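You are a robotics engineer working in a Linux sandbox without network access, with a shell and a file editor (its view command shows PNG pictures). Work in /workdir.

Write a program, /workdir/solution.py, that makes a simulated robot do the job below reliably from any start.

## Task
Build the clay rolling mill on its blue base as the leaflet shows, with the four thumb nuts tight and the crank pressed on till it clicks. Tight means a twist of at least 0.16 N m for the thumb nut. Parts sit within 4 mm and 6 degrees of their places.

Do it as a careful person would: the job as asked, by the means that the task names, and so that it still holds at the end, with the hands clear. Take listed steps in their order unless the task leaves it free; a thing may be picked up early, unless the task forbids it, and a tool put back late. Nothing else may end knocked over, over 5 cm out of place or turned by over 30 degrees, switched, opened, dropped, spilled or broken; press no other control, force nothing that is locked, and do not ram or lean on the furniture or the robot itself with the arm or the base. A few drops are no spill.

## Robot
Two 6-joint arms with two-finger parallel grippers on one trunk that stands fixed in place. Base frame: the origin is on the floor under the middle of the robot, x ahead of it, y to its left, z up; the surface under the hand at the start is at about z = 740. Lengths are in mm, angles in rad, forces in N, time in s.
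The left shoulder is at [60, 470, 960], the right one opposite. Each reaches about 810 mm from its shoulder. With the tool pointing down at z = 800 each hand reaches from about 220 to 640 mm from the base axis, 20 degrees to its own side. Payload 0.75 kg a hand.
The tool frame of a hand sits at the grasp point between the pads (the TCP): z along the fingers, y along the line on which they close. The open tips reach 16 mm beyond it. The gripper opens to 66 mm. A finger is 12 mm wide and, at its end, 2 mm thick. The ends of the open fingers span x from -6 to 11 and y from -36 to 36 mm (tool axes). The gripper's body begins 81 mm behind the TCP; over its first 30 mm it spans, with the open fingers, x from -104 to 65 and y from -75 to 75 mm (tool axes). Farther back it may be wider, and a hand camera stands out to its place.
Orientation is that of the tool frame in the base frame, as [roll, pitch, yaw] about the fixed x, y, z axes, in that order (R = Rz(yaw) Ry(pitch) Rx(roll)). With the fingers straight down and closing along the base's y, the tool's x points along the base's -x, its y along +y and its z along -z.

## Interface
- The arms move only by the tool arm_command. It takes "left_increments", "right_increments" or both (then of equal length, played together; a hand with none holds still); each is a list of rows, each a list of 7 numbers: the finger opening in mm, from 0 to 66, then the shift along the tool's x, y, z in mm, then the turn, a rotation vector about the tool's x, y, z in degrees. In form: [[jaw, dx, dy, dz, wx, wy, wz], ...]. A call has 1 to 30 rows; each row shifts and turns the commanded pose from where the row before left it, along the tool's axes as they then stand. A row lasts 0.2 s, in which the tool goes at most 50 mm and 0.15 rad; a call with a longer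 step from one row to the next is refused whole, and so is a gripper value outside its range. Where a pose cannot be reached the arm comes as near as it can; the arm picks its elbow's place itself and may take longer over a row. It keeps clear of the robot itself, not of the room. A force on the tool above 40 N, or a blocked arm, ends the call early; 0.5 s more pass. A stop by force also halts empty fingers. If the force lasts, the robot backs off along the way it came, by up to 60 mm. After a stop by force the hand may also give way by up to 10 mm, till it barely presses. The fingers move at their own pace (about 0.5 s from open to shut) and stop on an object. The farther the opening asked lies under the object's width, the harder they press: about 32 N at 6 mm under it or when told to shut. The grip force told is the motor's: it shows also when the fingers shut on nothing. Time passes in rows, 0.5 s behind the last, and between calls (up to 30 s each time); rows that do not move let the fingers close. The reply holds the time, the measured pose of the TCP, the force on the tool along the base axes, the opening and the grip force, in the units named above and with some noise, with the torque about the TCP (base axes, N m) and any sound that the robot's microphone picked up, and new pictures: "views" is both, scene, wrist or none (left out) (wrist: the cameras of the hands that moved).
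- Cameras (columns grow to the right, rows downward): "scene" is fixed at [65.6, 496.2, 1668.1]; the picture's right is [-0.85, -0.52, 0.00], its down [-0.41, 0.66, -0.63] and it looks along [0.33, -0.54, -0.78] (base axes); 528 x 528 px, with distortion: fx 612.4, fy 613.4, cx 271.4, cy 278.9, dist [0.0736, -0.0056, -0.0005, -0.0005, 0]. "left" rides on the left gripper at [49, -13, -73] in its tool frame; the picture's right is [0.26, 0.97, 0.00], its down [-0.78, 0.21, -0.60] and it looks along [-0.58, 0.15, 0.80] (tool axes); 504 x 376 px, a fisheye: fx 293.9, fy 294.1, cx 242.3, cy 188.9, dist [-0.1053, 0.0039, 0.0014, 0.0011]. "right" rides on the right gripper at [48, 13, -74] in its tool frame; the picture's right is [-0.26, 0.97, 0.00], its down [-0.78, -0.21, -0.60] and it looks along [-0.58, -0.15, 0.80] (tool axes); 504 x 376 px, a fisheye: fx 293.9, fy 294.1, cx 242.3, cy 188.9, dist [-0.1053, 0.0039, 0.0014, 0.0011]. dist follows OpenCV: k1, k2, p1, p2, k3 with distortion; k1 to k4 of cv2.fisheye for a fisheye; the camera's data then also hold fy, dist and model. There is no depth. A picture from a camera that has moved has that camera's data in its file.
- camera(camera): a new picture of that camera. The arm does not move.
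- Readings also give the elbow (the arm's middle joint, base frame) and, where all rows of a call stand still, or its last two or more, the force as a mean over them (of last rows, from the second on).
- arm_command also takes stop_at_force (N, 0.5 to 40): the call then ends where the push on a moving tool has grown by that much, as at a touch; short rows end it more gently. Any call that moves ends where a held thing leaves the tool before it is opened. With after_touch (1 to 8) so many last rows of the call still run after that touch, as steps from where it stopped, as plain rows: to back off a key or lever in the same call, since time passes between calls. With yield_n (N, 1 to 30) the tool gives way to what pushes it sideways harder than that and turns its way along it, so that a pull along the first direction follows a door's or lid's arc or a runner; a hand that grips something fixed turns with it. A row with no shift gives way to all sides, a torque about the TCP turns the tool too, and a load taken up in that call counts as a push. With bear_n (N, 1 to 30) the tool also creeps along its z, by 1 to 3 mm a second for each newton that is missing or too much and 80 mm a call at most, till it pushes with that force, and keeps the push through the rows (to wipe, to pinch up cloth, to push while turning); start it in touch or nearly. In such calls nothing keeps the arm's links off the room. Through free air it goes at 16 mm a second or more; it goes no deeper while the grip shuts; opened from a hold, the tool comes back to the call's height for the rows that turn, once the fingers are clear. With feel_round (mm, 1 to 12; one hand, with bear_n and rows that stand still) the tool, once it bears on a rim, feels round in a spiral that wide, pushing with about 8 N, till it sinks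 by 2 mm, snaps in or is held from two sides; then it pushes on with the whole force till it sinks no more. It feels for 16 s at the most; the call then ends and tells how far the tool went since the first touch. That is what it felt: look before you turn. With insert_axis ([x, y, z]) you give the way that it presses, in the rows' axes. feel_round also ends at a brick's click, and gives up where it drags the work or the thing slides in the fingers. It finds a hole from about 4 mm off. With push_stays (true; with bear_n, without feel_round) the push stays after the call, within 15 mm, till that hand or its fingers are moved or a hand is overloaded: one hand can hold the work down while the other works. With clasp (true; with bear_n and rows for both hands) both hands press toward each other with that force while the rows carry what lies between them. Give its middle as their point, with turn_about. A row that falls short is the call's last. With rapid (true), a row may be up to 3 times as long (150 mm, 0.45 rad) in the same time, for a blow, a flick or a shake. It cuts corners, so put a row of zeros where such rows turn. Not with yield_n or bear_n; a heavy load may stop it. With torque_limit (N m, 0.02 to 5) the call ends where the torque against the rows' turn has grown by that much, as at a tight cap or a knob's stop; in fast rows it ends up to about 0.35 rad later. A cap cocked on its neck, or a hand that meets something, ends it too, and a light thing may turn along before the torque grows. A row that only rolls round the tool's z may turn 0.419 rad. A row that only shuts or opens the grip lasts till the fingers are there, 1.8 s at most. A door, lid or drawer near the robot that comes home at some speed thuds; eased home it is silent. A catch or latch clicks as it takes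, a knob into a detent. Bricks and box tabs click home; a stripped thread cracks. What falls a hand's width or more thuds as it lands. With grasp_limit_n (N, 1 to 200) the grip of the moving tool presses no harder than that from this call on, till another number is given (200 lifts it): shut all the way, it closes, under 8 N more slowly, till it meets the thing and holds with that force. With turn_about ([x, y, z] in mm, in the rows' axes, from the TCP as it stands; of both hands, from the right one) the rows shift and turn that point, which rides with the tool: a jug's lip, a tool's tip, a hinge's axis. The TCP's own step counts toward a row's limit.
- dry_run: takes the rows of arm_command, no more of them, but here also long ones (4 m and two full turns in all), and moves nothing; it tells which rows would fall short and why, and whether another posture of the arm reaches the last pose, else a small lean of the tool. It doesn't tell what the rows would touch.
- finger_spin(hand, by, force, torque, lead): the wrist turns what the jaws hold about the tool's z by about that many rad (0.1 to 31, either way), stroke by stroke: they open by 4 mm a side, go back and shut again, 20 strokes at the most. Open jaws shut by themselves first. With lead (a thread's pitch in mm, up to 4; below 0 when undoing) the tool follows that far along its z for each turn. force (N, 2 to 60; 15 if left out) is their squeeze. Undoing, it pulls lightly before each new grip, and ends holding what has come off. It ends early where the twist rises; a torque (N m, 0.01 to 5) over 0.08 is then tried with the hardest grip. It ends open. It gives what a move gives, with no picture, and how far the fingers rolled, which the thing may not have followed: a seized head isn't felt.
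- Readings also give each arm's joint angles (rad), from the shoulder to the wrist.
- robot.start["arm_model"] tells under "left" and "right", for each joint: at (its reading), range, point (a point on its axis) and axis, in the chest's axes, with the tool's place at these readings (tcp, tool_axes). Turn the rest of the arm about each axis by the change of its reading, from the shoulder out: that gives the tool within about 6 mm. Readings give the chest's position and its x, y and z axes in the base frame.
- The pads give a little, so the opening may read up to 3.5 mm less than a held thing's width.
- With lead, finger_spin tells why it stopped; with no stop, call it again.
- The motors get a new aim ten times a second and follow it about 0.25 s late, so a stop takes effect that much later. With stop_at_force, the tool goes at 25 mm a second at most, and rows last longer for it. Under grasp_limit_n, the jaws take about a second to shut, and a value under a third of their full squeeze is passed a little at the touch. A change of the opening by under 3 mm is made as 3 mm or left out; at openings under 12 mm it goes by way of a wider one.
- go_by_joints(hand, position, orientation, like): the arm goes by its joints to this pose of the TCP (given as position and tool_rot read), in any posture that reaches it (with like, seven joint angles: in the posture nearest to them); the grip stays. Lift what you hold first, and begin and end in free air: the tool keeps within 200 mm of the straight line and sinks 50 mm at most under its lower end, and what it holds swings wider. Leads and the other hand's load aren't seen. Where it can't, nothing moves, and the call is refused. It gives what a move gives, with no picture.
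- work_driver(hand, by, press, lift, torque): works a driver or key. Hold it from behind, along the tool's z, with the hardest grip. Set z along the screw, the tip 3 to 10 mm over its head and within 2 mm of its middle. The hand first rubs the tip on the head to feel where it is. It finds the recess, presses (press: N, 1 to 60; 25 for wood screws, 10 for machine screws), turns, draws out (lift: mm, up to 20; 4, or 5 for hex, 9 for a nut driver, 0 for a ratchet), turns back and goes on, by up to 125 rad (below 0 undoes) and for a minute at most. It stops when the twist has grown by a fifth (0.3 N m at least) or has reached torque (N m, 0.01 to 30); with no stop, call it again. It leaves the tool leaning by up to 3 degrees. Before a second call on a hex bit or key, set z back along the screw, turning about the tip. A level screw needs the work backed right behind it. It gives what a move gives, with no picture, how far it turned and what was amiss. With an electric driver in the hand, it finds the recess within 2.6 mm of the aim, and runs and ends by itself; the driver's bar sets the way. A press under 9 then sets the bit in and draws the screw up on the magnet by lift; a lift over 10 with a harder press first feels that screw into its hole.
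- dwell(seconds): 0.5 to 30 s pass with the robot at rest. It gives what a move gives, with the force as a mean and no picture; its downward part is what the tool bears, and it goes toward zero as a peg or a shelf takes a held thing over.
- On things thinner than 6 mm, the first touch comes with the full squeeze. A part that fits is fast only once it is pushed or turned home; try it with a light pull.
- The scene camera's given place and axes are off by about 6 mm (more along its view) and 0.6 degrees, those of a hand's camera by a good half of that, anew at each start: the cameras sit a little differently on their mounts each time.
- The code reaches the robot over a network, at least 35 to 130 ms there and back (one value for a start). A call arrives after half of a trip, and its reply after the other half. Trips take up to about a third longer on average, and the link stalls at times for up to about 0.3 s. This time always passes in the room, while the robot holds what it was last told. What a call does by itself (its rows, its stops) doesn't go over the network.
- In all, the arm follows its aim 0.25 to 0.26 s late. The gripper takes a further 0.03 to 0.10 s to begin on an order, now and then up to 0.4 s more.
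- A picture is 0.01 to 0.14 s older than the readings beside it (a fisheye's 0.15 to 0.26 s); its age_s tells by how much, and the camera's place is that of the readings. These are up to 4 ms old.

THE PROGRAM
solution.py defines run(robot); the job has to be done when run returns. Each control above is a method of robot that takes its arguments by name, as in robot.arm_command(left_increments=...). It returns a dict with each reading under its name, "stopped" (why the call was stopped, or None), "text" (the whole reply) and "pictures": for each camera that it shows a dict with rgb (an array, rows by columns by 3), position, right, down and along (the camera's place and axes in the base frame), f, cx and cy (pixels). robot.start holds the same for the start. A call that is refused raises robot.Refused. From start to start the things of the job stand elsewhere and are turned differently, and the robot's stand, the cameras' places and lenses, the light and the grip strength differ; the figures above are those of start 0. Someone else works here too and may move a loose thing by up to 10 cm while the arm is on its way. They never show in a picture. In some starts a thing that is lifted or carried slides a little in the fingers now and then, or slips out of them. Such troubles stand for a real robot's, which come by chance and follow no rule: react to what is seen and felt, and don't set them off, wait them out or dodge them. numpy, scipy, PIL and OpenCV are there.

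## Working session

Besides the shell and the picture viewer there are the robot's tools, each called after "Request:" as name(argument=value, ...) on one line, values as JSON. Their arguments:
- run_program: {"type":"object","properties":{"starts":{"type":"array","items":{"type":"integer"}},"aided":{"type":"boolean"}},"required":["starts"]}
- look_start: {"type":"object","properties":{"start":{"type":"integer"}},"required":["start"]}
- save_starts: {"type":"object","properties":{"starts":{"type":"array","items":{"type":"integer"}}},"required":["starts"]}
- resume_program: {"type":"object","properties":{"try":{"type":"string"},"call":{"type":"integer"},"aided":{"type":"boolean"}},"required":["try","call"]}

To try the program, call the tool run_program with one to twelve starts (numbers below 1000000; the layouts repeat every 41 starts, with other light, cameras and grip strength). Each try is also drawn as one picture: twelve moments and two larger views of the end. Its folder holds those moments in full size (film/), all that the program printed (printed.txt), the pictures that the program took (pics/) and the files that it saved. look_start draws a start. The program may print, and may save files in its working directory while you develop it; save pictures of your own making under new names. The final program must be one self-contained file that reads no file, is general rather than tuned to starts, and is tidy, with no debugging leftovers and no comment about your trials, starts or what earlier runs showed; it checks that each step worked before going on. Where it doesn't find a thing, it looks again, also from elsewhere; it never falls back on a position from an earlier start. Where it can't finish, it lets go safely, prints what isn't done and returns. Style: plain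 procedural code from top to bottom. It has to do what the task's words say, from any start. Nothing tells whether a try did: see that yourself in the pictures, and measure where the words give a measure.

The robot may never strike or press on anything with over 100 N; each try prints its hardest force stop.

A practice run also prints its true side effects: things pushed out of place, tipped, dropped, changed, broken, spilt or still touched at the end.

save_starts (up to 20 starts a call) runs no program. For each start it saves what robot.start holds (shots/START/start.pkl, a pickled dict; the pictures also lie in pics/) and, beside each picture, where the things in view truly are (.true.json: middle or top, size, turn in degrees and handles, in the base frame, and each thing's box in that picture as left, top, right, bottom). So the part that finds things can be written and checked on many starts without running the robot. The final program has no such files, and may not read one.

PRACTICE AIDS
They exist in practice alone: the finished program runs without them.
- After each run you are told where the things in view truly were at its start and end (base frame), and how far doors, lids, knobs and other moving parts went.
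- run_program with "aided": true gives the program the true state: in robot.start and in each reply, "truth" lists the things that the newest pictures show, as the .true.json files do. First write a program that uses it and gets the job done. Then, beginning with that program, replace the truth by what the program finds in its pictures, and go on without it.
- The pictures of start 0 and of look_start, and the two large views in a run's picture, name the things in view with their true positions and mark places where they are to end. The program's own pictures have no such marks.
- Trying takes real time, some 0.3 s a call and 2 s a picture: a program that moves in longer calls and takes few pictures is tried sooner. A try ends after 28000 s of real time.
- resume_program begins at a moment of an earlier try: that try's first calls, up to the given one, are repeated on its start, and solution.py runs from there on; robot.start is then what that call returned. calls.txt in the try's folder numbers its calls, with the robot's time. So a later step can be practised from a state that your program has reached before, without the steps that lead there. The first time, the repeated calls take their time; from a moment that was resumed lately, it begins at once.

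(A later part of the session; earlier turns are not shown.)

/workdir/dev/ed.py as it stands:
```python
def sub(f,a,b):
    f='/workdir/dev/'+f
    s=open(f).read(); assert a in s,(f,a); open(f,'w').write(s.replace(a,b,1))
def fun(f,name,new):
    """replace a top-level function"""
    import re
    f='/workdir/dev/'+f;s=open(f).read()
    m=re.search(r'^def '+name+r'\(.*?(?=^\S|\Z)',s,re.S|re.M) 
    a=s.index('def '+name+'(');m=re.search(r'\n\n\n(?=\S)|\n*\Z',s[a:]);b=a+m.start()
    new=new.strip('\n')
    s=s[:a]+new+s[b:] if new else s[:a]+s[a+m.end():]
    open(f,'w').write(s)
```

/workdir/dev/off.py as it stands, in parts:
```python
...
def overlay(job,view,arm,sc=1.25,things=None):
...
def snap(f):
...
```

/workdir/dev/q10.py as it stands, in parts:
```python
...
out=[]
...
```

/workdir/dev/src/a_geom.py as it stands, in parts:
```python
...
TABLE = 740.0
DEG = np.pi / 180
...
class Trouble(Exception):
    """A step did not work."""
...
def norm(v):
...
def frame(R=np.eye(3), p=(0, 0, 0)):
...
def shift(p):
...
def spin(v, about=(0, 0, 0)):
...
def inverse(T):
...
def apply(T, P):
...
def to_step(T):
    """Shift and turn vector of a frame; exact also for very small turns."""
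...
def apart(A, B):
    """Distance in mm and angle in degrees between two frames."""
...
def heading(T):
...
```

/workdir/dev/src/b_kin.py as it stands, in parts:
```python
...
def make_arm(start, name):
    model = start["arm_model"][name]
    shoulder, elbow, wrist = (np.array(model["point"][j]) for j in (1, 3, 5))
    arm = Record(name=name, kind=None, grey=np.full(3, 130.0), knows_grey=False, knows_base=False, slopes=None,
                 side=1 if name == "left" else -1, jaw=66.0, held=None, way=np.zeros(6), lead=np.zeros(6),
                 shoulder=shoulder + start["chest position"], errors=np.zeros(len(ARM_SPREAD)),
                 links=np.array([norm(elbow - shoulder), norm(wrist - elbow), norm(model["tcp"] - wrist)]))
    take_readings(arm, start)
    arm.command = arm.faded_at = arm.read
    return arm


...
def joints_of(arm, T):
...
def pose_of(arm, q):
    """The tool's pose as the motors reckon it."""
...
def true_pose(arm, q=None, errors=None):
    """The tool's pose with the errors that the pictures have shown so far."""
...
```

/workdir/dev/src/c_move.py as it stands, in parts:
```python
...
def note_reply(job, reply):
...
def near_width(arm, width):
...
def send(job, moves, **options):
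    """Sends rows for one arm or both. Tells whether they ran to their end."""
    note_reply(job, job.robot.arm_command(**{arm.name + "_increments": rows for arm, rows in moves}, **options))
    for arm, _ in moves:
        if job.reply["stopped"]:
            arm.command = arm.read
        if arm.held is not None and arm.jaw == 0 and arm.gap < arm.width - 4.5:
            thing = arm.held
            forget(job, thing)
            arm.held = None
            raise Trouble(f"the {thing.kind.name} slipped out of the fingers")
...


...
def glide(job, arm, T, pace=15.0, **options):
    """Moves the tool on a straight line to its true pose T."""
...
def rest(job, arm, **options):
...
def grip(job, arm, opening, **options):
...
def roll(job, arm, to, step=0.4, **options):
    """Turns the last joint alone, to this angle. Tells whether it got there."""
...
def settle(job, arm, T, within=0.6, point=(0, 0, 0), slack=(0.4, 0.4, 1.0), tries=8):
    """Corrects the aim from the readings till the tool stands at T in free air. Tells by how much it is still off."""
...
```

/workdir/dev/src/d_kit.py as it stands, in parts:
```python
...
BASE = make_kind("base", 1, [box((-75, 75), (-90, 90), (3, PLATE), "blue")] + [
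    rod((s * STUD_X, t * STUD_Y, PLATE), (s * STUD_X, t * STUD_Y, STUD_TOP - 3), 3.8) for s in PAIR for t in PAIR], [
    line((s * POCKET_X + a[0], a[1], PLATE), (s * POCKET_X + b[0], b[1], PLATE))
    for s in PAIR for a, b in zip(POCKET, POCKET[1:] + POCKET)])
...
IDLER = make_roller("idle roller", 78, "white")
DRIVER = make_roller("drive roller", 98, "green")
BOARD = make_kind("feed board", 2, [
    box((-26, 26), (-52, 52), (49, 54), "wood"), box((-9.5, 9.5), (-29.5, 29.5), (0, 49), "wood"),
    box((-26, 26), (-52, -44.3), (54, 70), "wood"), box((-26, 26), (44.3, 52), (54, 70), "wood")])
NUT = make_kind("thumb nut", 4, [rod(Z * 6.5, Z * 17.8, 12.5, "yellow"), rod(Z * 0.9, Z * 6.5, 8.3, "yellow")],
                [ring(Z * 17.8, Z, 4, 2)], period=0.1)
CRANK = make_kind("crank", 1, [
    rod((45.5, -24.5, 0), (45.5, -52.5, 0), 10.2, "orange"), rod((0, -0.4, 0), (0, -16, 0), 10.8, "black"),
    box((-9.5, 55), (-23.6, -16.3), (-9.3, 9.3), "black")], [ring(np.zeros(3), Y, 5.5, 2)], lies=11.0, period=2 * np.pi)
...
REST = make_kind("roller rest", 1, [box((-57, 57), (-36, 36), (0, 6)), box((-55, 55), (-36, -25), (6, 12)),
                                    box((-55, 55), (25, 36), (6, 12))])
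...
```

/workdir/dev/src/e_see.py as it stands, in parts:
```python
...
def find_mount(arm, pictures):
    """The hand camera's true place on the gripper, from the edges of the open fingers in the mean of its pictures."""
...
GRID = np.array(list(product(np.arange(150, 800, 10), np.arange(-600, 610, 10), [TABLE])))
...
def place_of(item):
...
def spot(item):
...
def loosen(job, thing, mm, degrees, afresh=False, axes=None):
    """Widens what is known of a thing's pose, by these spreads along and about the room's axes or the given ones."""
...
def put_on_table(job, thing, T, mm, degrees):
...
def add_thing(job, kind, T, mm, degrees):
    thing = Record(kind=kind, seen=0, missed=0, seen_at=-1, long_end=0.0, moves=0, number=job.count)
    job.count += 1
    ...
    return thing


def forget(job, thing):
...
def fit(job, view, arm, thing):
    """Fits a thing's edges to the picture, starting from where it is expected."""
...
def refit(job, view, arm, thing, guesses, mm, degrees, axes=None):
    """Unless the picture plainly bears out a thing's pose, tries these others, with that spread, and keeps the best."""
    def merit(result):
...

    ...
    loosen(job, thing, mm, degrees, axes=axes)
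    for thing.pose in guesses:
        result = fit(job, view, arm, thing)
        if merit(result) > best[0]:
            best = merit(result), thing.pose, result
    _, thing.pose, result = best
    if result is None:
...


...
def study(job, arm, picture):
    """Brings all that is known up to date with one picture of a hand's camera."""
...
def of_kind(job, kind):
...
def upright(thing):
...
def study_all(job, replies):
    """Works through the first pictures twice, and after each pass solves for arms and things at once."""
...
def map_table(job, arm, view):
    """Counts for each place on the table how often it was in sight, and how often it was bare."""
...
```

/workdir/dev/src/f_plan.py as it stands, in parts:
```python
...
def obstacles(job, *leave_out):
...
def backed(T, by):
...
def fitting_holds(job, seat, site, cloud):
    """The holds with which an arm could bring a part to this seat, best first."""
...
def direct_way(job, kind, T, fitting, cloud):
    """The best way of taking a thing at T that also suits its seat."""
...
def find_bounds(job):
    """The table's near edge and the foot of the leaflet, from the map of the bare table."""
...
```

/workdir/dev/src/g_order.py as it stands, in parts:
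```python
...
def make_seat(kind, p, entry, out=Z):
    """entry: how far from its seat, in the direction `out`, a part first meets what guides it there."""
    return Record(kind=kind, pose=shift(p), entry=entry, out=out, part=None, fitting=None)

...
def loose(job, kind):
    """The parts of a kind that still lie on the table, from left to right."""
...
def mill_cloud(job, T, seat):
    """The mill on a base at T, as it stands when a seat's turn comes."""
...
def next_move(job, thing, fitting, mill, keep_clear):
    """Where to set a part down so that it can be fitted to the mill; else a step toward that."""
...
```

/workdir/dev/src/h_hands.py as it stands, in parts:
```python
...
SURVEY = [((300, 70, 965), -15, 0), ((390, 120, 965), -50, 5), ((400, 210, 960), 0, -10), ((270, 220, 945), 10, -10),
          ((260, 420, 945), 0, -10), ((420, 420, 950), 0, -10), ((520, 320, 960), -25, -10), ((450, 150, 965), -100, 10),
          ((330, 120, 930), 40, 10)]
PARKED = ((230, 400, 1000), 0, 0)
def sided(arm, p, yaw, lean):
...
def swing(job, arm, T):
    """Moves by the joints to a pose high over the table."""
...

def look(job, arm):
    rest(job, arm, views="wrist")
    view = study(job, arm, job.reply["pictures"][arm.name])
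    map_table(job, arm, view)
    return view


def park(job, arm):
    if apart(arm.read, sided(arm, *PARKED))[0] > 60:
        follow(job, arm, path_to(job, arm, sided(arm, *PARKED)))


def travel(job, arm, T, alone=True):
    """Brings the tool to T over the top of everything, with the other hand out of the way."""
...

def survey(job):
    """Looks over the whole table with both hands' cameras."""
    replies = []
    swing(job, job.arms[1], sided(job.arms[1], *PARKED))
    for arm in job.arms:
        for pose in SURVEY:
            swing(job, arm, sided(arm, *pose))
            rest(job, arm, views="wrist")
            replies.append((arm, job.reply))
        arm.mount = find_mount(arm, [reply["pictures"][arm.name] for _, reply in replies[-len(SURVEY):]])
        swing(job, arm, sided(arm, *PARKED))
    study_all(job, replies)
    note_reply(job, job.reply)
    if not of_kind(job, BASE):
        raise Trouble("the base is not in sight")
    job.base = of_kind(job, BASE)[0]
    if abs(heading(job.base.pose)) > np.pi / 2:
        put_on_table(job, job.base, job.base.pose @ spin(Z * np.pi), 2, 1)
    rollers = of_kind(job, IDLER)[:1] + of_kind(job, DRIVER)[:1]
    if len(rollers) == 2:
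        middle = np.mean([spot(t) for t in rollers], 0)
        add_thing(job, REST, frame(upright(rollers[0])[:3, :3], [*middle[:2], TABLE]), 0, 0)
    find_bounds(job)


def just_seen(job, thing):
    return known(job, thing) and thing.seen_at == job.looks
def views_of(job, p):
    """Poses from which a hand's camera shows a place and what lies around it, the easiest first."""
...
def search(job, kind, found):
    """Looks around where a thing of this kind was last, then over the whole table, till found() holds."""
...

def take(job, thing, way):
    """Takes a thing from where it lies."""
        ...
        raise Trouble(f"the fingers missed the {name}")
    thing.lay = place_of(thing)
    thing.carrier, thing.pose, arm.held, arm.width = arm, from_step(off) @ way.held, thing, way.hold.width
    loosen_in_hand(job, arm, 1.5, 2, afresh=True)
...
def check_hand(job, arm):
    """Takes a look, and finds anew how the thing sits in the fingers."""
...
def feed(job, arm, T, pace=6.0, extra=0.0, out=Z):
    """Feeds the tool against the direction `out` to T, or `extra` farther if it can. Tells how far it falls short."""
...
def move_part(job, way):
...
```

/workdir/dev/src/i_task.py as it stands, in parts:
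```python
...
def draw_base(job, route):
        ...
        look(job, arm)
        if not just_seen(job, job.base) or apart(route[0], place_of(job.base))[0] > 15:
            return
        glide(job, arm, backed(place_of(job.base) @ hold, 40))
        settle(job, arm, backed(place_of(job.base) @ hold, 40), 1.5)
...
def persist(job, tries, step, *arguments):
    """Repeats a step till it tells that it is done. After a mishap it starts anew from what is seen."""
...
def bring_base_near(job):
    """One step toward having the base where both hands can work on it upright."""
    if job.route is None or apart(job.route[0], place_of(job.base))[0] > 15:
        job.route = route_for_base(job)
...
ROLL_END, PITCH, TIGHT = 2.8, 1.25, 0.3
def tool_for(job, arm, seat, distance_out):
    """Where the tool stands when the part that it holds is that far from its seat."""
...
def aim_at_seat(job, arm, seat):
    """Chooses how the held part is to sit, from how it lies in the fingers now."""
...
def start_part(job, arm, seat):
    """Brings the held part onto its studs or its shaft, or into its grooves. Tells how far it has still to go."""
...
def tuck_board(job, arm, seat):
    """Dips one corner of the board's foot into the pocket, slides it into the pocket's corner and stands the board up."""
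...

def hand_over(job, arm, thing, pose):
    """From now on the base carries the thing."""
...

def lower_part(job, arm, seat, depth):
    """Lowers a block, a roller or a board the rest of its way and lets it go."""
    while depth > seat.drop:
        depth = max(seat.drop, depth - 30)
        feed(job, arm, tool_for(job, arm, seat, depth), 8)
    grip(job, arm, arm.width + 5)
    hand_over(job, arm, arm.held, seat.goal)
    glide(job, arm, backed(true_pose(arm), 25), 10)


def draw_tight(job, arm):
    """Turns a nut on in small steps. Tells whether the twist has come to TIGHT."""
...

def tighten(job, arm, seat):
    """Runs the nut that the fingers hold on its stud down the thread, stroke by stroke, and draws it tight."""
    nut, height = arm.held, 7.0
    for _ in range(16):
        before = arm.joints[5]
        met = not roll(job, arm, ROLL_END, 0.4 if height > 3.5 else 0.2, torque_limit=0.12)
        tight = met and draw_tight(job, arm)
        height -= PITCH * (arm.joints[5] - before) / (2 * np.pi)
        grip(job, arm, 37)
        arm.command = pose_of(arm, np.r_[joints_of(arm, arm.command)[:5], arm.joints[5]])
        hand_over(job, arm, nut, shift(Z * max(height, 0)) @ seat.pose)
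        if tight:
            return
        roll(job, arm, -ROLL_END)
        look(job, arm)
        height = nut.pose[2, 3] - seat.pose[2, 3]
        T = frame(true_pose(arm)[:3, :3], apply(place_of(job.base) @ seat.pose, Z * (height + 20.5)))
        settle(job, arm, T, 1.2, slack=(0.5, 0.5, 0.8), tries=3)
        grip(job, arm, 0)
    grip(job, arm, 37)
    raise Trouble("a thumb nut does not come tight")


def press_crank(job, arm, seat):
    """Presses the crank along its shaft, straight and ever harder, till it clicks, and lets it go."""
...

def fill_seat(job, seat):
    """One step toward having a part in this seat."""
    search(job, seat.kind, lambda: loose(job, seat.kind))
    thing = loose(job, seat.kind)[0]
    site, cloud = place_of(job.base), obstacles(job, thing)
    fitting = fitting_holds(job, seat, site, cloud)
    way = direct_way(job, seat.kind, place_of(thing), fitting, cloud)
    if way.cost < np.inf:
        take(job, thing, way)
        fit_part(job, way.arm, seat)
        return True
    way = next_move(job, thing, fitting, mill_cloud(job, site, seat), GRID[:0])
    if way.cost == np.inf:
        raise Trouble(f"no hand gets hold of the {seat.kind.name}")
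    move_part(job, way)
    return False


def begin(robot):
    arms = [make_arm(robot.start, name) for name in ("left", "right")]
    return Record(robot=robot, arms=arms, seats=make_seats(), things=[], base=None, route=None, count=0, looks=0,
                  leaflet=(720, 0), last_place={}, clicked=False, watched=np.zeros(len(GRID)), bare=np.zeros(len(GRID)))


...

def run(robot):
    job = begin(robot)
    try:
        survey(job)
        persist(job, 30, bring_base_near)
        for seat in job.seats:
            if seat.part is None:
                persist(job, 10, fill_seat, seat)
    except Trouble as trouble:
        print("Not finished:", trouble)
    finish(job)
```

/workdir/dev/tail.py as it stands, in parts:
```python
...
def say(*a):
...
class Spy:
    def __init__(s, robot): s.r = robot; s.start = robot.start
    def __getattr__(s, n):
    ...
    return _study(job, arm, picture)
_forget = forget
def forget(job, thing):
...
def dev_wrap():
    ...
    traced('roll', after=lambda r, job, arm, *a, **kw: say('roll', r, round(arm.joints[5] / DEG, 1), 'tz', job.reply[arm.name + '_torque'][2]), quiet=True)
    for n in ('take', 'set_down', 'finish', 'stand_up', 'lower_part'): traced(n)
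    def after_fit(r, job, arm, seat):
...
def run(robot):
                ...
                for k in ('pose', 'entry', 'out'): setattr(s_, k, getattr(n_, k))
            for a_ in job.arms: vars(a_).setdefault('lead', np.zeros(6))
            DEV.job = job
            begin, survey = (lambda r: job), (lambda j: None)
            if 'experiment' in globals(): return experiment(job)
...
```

```bash
cd /workdir && cat > /tmp/e.py <<'EOF'
exec(open('/workdir/dev/ed.py').read())
sub('src/e_see.py','''    for thing.pose in guesses:
        result = fit(job, view, arm, thing)
        if merit(result) > best[0]:
            best = merit(result), thing.pose, result
''','''    for guess in guesses:
        thing.pose = guess
        result = fit(job, view, arm, thing)
        if merit(result) > best[0]:
            best = merit(result), guess, result
''')
EOF
python3 /tmp/e.py; cat > dev/q13.py <<'EOF'
# seat refit on logged snapshots
from off import *
import re
ims=[]
for d in sorted(glob.glob('/workdir/runs/'+sys.argv[1])):
    n=tried=0;t0=time.time()
    for l in open(d+'/out.txt'):
        if 'SEATED' in l:
            job,arm,pic,truth=snap(f'{d}/s{int(l[1:5]):04d}.pkl')
            seat=[s for s in job.seats if s.part is not None][-1];thing=seat.part
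            view=study(job,arm,pic);p=thing.pose;r=[x for t,x in view.fits if t is thing];k=len(view.fits);t1=time.time()
            if seat.kind is CRANK: guesses=[seat.pose @ spin(Y * a * DEG) for a in range(0, 360, 12)]
            else: guesses=[shift(Z*up)@seat.goal@spin(7*DEG*tilt) for up in (0,4,8,14,20) for tilt in (0*X,X,-X,Y,-Y)]
            refit(job, view, arm, thing,guesses,1.5,3)
            n+=1;tried+=time.time()-t1>.02
            off=norm(apply(thing.pose,thing.kind.middle)-apply(seat.goal,thing.kind.middle))
            if len(view.fits)>k or not r or off>2:
                x=view.fits[-1][1] if len(view.fits)>k else None
                f=lambda x:(round(x.support,2),round(x.share,2),round(x.shown,2)) if x else None
                print(d[-8:],l[:6],thing.kind.name,f(r[0] if r else None),'->',f(x),to_step(inverse(seat.goal)@thing.pose)/[1,1,1,DEG,DEG,DEG],round(off,1),flush=True)
            if seat.kind is CRANK: cv2.imwrite(f'/workdir/pics/c{d[-2:]}.png',overlay(job,view,arm))
    print(d,n,tried,round(time.time()-t0))
EOF
cd dev; export OMP_NUM_THREADS=1; (python3 q13.py '035_start[56789]' > /tmp/a.txt 2>&1 &  python3 q13.py '028_start[014]' > /tmp/b.txt 2>&1; python3 q13.py '035_start1[12]' >> /tmp/b.txt 2>&1; wait); cat /tmp/a.txt /tmp/b.txt | sed 's/np.float64//g'; python3 mont.py 0.8 3 1 ../pics/ct[5-9].png ../pics/c11.png
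```

```text
5_start5 [ 837] crank None -> ((0.89), (0.89), (0.98)) [  1.59   1.35   1.82  -0.18 131.09  -0.68] 38.7
/workdir/runs/035_start5 15 2 7
5_start6 [ 396] drive roller ((0.97), (0.96), (0.78)) -> None [ 0.28  1.86  1.23 -0.02  0.   -0.16] 2.2
5_start6 [ 435] cap ((0.77), (0.63), (0.73)) -> ((0.89), (0.85), (0.74)) [ 0.25  1.5   9.01 -1.02 -0.08  0.19] 9.2
5_start6 [ 778] thumb nut ((1.0), (0.7), (1.0)) -> None [ 0.28 -0.65  3.33  0.26 -0.07 30.01] 3.4
5_start6 [ 868] thumb nut ((0.82), (0.9), (1.0)) -> ((0.97), (0.91), (1.0)) [-0.03 -1.04  2.43 -2.34 -0.52 -0.  ] 2.5
5_start6 [ 917] crank None -> ((0.88), (0.95), (0.88)) [  1.15   0.08   2.21   0.24 125.43  -1.22] 38.1
/workdir/runs/035_start6 15 3 7
5_start7 [ 717] thumb nut ((0.84), (0.87), (1.0)) -> ((0.97), (0.83), (1.0)) [ 1.15 -0.08 -0.05 -2.57 -2.58 -0.19] 0.8
5_start7 [ 842] crank None -> ((0.86), (0.93), (0.96)) [  1.79   1.42   2.9    0.15 144.    -1.34] 40.3
/workdir/runs/035_start7 15 3 7
5_start8 [ 761] thumb nut ((0.97), (0.76), (1.0)) -> None [ -0.36  -0.41   2.16  -0.23  -0.06 -30.  ] 2.2
5_start8 [ 803] crank None -> ((0.9), (0.81), (1.0)) [  1.34   0.04   3.05   0.11 138.63  -0.57] 39.9
/workdir/runs/035_start8 15 2 6
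5_start9 [ 603] thumb nut ((0.9), (0.73), (1.0)) -> ((0.97), (0.9), (1.0)) [ 0.64 -0.46  0.98 -1.28 -2.35  0.15] 1.0
5_start9 [ 675] thumb nut ((0.92), (0.95), (1.0)) -> None [-0.01 -0.46  2.47 -0.09  0.37 15.  ] 2.5
5_start9 [ 745] thumb nut ((1.0), (0.95), (1.0)) -> None [ 0.07 -0.56  2.28  0.14 -0.03  0.  ] 2.4
5_start9 [ 785] crank None -> ((0.87), (0.99), (0.99)) [  1.01   0.11   2.51   0.29 136.18  -1.31] 40.0
/workdir/runs/035_start9 15 2 6
8_start0 [ 615] thumb nut ((0.87), (0.81), (1.0)) -> ((1.0), (0.78), (1.0)) [ 0.56 -0.28  1.29 -0.19 -1.65  0.  ] 1.3
8_start0 [ 697] thumb nut ((0.9), (0.91), (1.0)) -> None [ 0.33 -0.56  2.49  0.07 -0.52 30.  ] 2.6
8_start0 [ 881] crank None -> ((0.88), (0.89), (0.99)) [  1.86   0.6    0.27  -0.36 131.31  -0.87] 39.0
/workdir/runs/028_start0 15 4 8
8_start1 [ 355] idle roller ((0.96), (1.0), (0.58)) -> None [ 0.53 -2.32  1.22 -0.38 -0.    0.07] 2.7
8_start1 [1137] crank None -> ((0.94), (0.96), (0.94)) [  1.44   0.08   1.41  -0.19 114.87  -0.62] 35.9
/workdir/runs/028_start1 15 4 7
8_start4 [ 339] feed board ((0.7), (0.95), (0.98)) -> ((0.93), (1.0), (1.0)) [-0.03  7.91  4.25  9.64  0.43 -0.43] 4.3
8_start4 [ 648] thumb nut ((1.0), (0.95), (1.0)) -> None [   0.04    0.48    2.08   -0.28    0.01 -135.  ] 2.1
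8_start4 [ 721] thumb nut ((0.92), (1.0), (1.0)) -> None [ 0.24 -0.57  2.18 -0.04 -0.06 60.  ] 2.3
8_start4 [ 803] thumb nut ((0.84), (1.0), (1.0)) -> ((0.97), (0.95), (1.0)) [ 0.72 -0.99  3.03  0.52 -1.31  0.  ] 3.3
8_start4 [1009] crank None -> ((0.84), (0.92), (0.96)) [  1.34   0.66   1.32  -0.15 121.93  -0.41] 37.5
/workdir/runs/028_start4 15 3 7
_start11 [ 811] thumb nut ((1.0), (0.95), (1.0)) -> None [-0.26 -0.51  2.03  0.14 -0.19  0.  ] 2.1
_start11 [ 863] crank None -> ((0.89), (0.97), (1.0)) [  1.18   1.04   2.08   0.18 143.56  -1.56] 41.1
/workdir/runs/035_start11 15 1 6
_start12 [ 459] cap ((0.79), (0.73), (0.72)) -> ((0.89), (0.84), (0.74)) [-0.07 -0.03  1.17  0.9   0.24  1.58] 1.2
_start12 [ 750] thumb nut ((0.92), (1.0), (1.0)) -> None [  0.23  -0.6    2.98  -0.06  -0.54 -14.99] 3.0
_start12 [ 819] thumb nut ((0.97), (1.0), (1.0)) -> None [ -0.31  -0.52   2.3   -0.12  -0.28 -45.  ] 2.4
_start12 [ 871] crank None -> ((0.94), (0.94), (0.87)) [  1.17   0.6    1.46  -0.23 135.7    0.  ] 40.0
/workdir/runs/035_start12 15 3 7
```

View /workdir/pics/m.png

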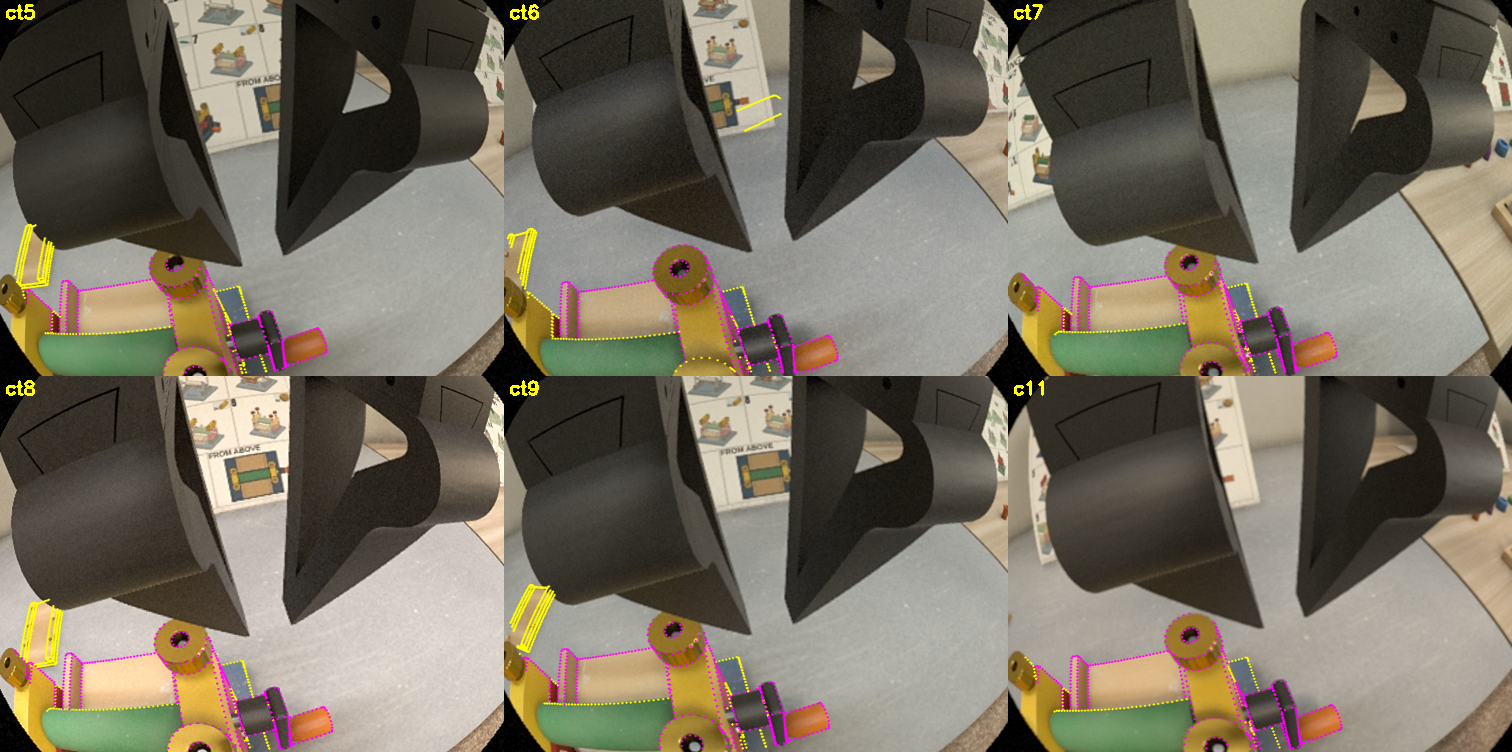

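```bash
cd /workdir/dev; grep -n -B16 '\[ 435\].*SEATED' ../runs/035_start6/out.txt | cut -c1-170; OMP_NUM_THREADS=1 python3 - <<'EOF'
from off import *
for f in sorted(glob.glob('/workdir/runs/035_start6/s04[3-9]*.pkl')):
    job,arm,pic,truth=snap(f);print(f[-8:],[t['centre'] for t in truth if t['name']=='cap block'])
EOF
python3 mont.py 1 1 0 ../runs/035_start6/v0435.jpg
```

```text
241-[ 400]     look l gap34.3 cap87:0.9/0.9/s1.9
242-[ 402]     settle [ 0.2 -0.3  1.5] [ 0.2  0.2 -0.1] F [-4.6  0.4  3.4]
243-[ 407]     settle [0.2 0.2 0.3] [ 0.2 -0.2  0. ] F [-10.4   3.7   5. ]
244-[ 408]     grip l 0 gap 19.1 force 32.9
245-[ 410]     look l gap19.1 cap87:0.9/1.0/s0.8 HELD  [ 0.6 -0.1 30.6]
246-[ 410]     CHECKPOINT fit_part clock 630 real 436
247-[ 410]     fit_part left seat:cap[ 0.  66.2 83. ]
248-[ 412]       look l gap19.1 dri96:0.8/1.0/s0.8 idl97:0.5/0.9/s2.9 fee122:0.9/1.0/s1.8 spa85:1.0/0.9/s1.4 spa126:0.8/1.0/s1.4 cap87:0.9/0.9/s0.4 HELD  [ 0.6 -0.1 30.7]
249-[ 418]       settle [-0.8 -0.6  0. ] [-0.2  0.3  0.2] F [0.1 1.1 4. ]
250-[ 419]       look l gap19.1 dri96:0.8/1.0/s0.5 idl97:0.5/0.9/s1.4 fee81:1.0/1.0/s0.5 fee122:0.8/1.0/s1.2 spa85:0.8/1.0/s1.2 spa126:0.9/1.0/s0.8 cap87:0.9/1.0/s0.2 HEL
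251-[ 427]       settle [-0.1  0.2  0.6] [-0.4  0.4  0.1] F [-6.4  8.2 -0.7]
252-[ 428]       feed [335.9  88.7 883. ] miss [-0.9  1.1 -0.7] [-0.5  0.4  0.2] F [ 0.2 -2.1  5.7]
253-[ 428]       lower_part left seat:cap[ 0.  66.2 83. ] 29.0
254-[ 431]         feed [335.9  88.7 854. ] miss [-1.   0.9 -2.6] [0.  0.2 0.2] F [ 2.1 -3.7 12.7]
255-[ 432]         grip l 25 gap 25.4 force 0.1
256-[ 435]       look l gap25.4 bas79:0.8/0.9/s2.0 dri96:0.8/1.0/s4.8 idl97:0.5/1.0/s2.7 fee122:1.0/1.0/s2.2 spa85:0.8/1.0/s3.8 spa126:0.8/1.0/s0.9 cap87:0.6/0.8/s2.3
257:[ 435]   SEATED cap seen True [-0.1  1.   1.3  0.4 -0.5  0.6]
0435.pkl [[338.0, 87.0, 838.0], [380.0, -259.0, 755.0]]
0438.pkl [[338.0, 87.0, 838.0], [380.0, -259.0, 755.0]]
0440.pkl [[338.0, 87.0, 838.0], [380.0, -259.0, 755.0]]
0453.pkl [[338.0, 87.0, 838.0], [382.0, -258.0, 790.0]]
0455.pkl [[338.0, 87.0, 838.0], [341.0, -48.0, 898.0]]
0457.pkl [[338.0, 87.0, 838.0], [341.0, -45.0, 883.0]]
0468.pkl [[338.0, 87.0, 838.0], [342.0, -45.0, 838.0]]
0471.pkl [[338.0, 87.0, 838.0], [342.0, -45.0, 838.0]]
0473.pkl [[338.0, 87.0, 838.0], [342.0, -45.0, 838.0]]
0479.pkl [[338.0, 87.0, 838.0], [342.0, -45.0, 838.0]]
0481.pkl [[338.0, 87.0, 838.0], [342.0, -45.0, 838.0]]
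0486.pkl [[338.0, 87.0, 838.0], [342.0, -45.0, 838.0]]
0488.pkl [[338.0, 87.0, 838.0], [342.0, -45.0, 838.0]]
0490.pkl [[338.0, 87.0, 838.0], [342.0, -45.0, 838.0]]
0498.pkl [[338.0, 87.0, 838.0], [342.0, -45.0, 838.0]]
```

View /workdir/pics/m.png

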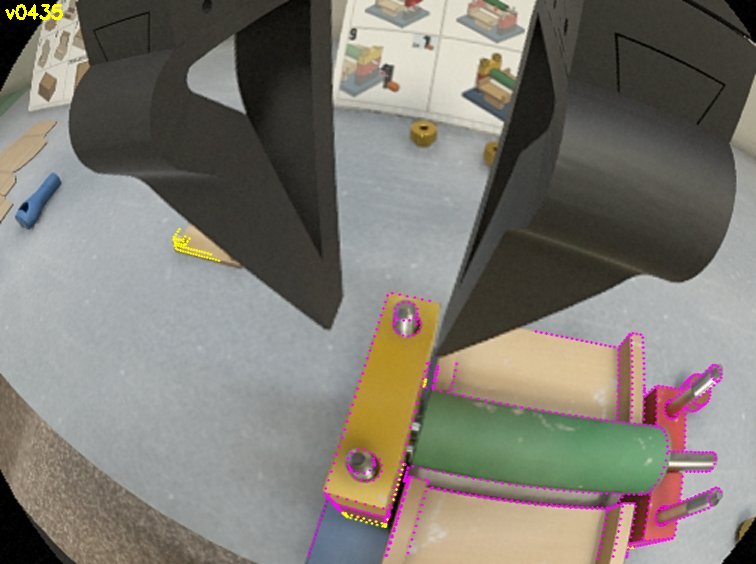

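```bash
cd /workdir && cat > /tmp/e.py <<'EOF'
exec(open('/workdir/dev/ed.py').read())
sub('src/c_move.py','''    note_reply(job, job.robot.arm_command(**{arm.name + "_increments": rows for arm, rows in moves}, **options))
''','''    try:
        note_reply(job, job.robot.arm_command(**{arm.name + "_increments": rows for arm, rows in moves}, **options))
    except job.robot.Refused as refusal:
        for arm, _ in moves:
            arm.command = arm.sent
        raise Trouble(f"a move was refused: {refusal}")
''')
sub('src/c_move.py','''            arm.command = arm.read
''','''            arm.command = arm.read
        arm.sent = arm.command
''')
sub('src/b_kin.py','arm.command = arm.faded_at = arm.read','arm.command = arm.sent = arm.faded_at = arm.read')
fun('src/h_hands.py','look','''
def look(job, arm):
    """Takes a picture with a hand's camera and learns from it. A base that has been missed is sought all around."""
    rest(job, arm, views="wrist")
    view = study(job, arm, job.reply["pictures"][arm.name])
    if job.base.missed > 1:
        guesses = [shift((x, y, 0)) @ upright(job.base) @ spin(Z * a * DEG)
                   for x, y, a in product(range(-105, 106, 35), range(-105, 106, 35), (0, -16, 16)) if np.hypot(x, y) < 125]
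        refit(job, view, arm, job.base, guesses, (12, 12, 0), (0, 0, 6))
    map_table(job, arm, view)
    return view
''')
fun('src/h_hands.py','survey','''
def survey(job):
    """Looks over the whole table with both hands' cameras. Each further survey does so from a little higher up."""
    replies, higher = [], shift(Z * 0.4 * min(job.looks, 100))
    swing(job, job.arms[1], sided(job.arms[1], *PARKED))
    for arm in job.arms:
        for pose in SURVEY:
            swing(job, arm, higher @ sided(arm, *pose))
            rest(job, arm, views="wrist")
            replies.append((arm, job.reply))
        arm.mount = find_mount(arm, [reply["pictures"][arm.name] for _, reply in replies[-len(SURVEY):]])
        swing(job, arm, sided(arm, *PARKED))
    study_all(job, replies)
    note_reply(job, job.reply)
    if not of_kind(job, BASE):
        raise Trouble("the base is not in sight")
    job.base = of_kind(job, BASE)[0]
    if abs(heading(job.base.pose)) > np.pi / 2:
        put_on_table(job, job.base, job.base.pose @ spin(Z * np.pi), 2, 1)
    rollers = of_kind(job, IDLER)[:1] + of_kind(job, DRIVER)[:1]
    if len(rollers) == 2:
        middle = np.mean([spot(t) for t in rollers], 0)
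        add_thing(job, REST, frame(upright(rollers[0])[:3, :3], [*middle[:2], TABLE]), 0, 0)
    find_bounds(job)
    return True
''')
sub('src/h_hands.py','''def take(job''','''def find_base(job):
    job.last_place[BASE.name] = spot(job.base)
    search(job, BASE, lambda: job.base.missed < 2)


def need_mill(job):
    """Makes sure that the last picture showed the base, or a part on it, where it is expected."""
    if not any(t.seen_at == job.looks for t in job.things if job.base is t or job.base is t.carrier):
        job.base.missed += 2
        raise Trouble("the base is not where it was")


def on_mill(job, thing):
    return (np.abs(apply(inverse(place_of(job.base)), spot(thing))[:2]) < BASE.solids[0].b[:2]).all()


def take(job''')
sub('src/h_hands.py','''    thing.lay = place_of(thing)
''','''    if not on_mill(job, thing):
        thing.lay = place_of(thing)
''')
sub('src/e_see.py','''moves=0, number=job.count)''','''moves=0, lay=T, number=job.count)''')
sub('src/i_task.py','''        if not just_seen(job, job.base) or apart(route[0], place_of(job.base))[0] > 15:
            return
''','''        need_mill(job)
        if apart(route[0], place_of(job.base))[0] > 15:
            return
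''')
sub('src/i_task.py','''    if job.route is None or apart''','''    find_base(job)
    if job.route is None or apart''')
fun('src/i_task.py','hand_over','''
def hand_over(job, arm, seat, pose):
    """From now on the base carries the seat's part."""
    arm.held, seat.part = None, seat.part or arm.held
    seat.part.carrier, seat.part.pose = job.base, pose
    loosen(job, seat.part, (0.7, 0.7, 1.5), 0.7, afresh=True)
''')
fun('src/i_task.py','lower_part','''
def lower_part(job, arm, seat, depth):
    """Lowers a block, a roller or a board as far as it goes freely, and lets it go."""
    short = 0
    while depth > seat.drop and short < 3.5:
        depth = max(seat.drop, depth - 30)
        short = feed(job, arm, tool_for(job, arm, seat, depth), 8)
    grip(job, arm, arm.width + 5)
    hand_over(job, arm, seat, seat.goal)
    glide(job, arm, backed(true_pose(arm), 25), 10)
''')
fun('src/i_task.py','tighten','''
def tighten(job, arm, seat):
    """Runs the nut that the fingers hold on its stud down the thread, stroke by stroke, and draws it tight."""
    height = 7.0
    for _ in range(16):
        before = arm.joints[5]
        met = not roll(job, arm, ROLL_END, 0.4 if height > 3.5 else 0.2, torque_limit=0.12)
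        seat.tight = met and draw_tight(job, arm)
        height -= PITCH * (arm.joints[5] - before) / (2 * np.pi)
        grip(job, arm, 37)
        arm.command = pose_of(arm, np.r_[joints_of(arm, arm.command)[:5], arm.joints[5]])
        hand_over(job, arm, seat, shift(Z * max(height, 0)) @ seat.pose)
        if seat.tight:
            return
        roll(job, arm, -ROLL_END)
        look(job, arm)
        height = seat.part.pose[2, 3] - seat.pose[2, 3]
        T = frame(true_pose(arm)[:3, :3], apply(place_of(job.base) @ seat.pose, Z * (height + 20.5)))
        settle(job, arm, T, 1.2, slack=(0.5, 0.5, 0.8), tries=3)
        grip(job, arm, 0)
        if not near_width(arm, 25):
            break
    grip(job, arm, 37)
''')
sub('src/i_task.py','''    hand_over(job, arm, arm.held, seat.goal)
    glide(job, arm, shift(-3''','''    hand_over(job, arm, seat, seat.goal)
    glide(job, arm, shift(-3''')
fun('src/i_task.py','fit_part','''
def sits(job, arm, seat):
    """Takes a look, and tells whether the part is in its seat rather than hung up above it or gone."""
    if seat.kind is CRANK:
        guesses = [seat.pose @ spin(Y * a * DEG) for a in range(0, 360, 12)]
    else:
        guesses = [shift(Z * up) @ seat.goal @ spin(7 * DEG * tilt)
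                   for up in (0, 4, 8, 14, *range(20, int(seat.entry) + 5, 8)) for tilt in (0 * X, X, -X, Y, -Y)]
    refit(job, look(job, arm), arm, seat.part, guesses, 1.5, 3)
    off, axis = inverse(seat.goal) @ seat.part.pose, 1 if seat.kind in (IDLER, DRIVER, CRANK) else 2
    return just_seen(job, seat.part) and norm(off[:3, 3]) < 4.5 and off[axis, axis] > np.cos(6 * DEG)


def check_seat(job, arm, seat):
    """Looks at a fitted part from up to three places. One that does not sit counts as loose again."""
    thing, views = seat.part, views_of(job, spot(seat.part))[:2]
    while not sits(job, arm, seat):
        if not views:
            if not just_seen(job, thing):
                seat.part = None
                forget(job, thing)
            elif seat.kind is not NUT:
                seat.part, thing.pose, thing.carrier = None, place_of(thing), None
                loosen(job, thing, 2, 2, afresh=True)
            raise Trouble(f"the {seat.kind.name} does not sit in its place")
        arm, T = views.pop(0)
        arm.jaw = 66.0
        travel(job, arm, T)
        hand_over(job, arm, seat, seat.goal)


def fit_part(job, arm, seat):
    """Brings the held part to its seat, leaves it there and makes sure that it sits."""
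    aim_at_seat(job, arm, seat)
    travel(job, arm, tool_for(job, arm, seat, seat.entry + 22))
    check_hand(job, arm)
    need_mill(job)
    aim_at_seat(job, arm, seat)
    depth = tuck_board(job, arm, seat) if seat.kind is BOARD else start_part(job, arm, seat)
    if seat.kind is NUT:
        tighten(job, arm, seat)
    elif seat.kind is CRANK:
        press_crank(job, arm, seat)
    else:
        lower_part(job, arm, seat, depth)
    glide(job, arm, shift(Z * 30) @ true_pose(arm))
    check_seat(job, arm, seat)
    seat.done = seat.kind is not NUT or seat.tight
''')
fun('src/i_task.py','fill_seat','''
def fill_seat(job, seat):
    """One step toward having a part in this seat."""
    if seat.part is not None:
        raise Trouble(f"the {seat.kind.name} is stuck, or does not come tight")
    if seat is job.seats[0] and not bring_base_near(job):
        return False
    find_base(job)
    search(job, seat.kind, lambda: loose(job, seat.kind))
    thing = max(loose(job, seat.kind), key=lambda t: on_mill(job, t))
    site, cloud = place_of(job.base), obstacles(job, thing)
    fitting = fitting_holds(job, seat, site, cloud)
    way = direct_way(job, seat.kind, place_of(thing), fitting, cloud)
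    if way.cost < np.inf:
        take(job, thing, way)
        fit_part(job, way.arm, seat)
        return seat.done
    way = next_move(job, thing, fitting, mill_cloud(job, site, seat), GRID[:0])
    if way.cost == np.inf:
        raise Trouble(f"no hand gets hold of the {seat.kind.name}")
    move_part(job, way)
    return False
''')
fun('src/i_task.py','finish','''
def clear_hands(job):
    for arm in job.arms:
        park(job, arm)
    return True
''')
fun('src/i_task.py','run','''
def run(robot):
    job = begin(robot)
    try:
        persist(job, 3, survey)
        for seat in job.seats:
            if not seat.done:
                persist(job, 40 if seat is job.seats[0] else 12, fill_seat, seat)
    except Trouble as trouble:
        print(f"Stopped, as {trouble}. Not fitted:", ", ".join(seat.kind.name for seat in job.seats if not seat.done))
    try:
        persist(job, 3, clear_hands)
    except Trouble as trouble:
        print(f"The hands are not clear, as {trouble}.")
''')
sub('src/g_order.py','part=None, fitting=None)','part=None, fitting=None, tight=False, done=False)')
sub('tail.py','''(lambda r: job), (lambda j: None)''','''(lambda r: job), (lambda j: True)''')
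sub('tail.py','''            for a_ in job.arms: vars(a_).setdefault('lead', np.zeros(6))''','''            for a_ in job.arms: vars(a_).setdefault('lead', np.zeros(6)); vars(a_).setdefault('sent', a_.command)
            for s_ in job.seats: vars(s_).setdefault('done', s_.part is not None)''')
sub('tail.py','''s.start = robot.start''','''s.start = robot.start; s.Refused = robot.Refused''')
sub('tail.py',"'finish', 'stand_up'","'clear_hands', 'stand_up'")
sub('tail.py',"_forget = forget",'''_refit = refit
def refit(job, view, arm, thing, *a):
    p, n = thing.pose, len(view.fits); _refit(job, view, arm, thing, *a)
    if len(view.fits) > n: say('refit', thing.kind.name, to_step(inverse(p) @ thing.pose) / [1, 1, 1, DEG, DEG, DEG], f'{view.fits[-1][1].support:.2f}')
_forget = forget''')
EOF
python3 /tmp/e.py; dev/mk.sh; grep -n "def persist" -A14 dev/src/i_task.py
```

```text
65:def persist(job, tries, step, *arguments):
66-    """Repeats a step till it tells that it is done. After a mishap it starts anew from what is seen."""
67-    trouble = Trouble("it takes too many steps")
68-    for _ in range(tries):
69-        try:
70-            empty_hands(job)
71-            if step(job, *arguments):
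72-                return
73-        except Trouble as mishap:
74-            trouble = mishap
75-    raise trouble
76-
77-
78-def bring_base_near(job):
79-    """One step toward having the base where both hands can work on it upright."""
```

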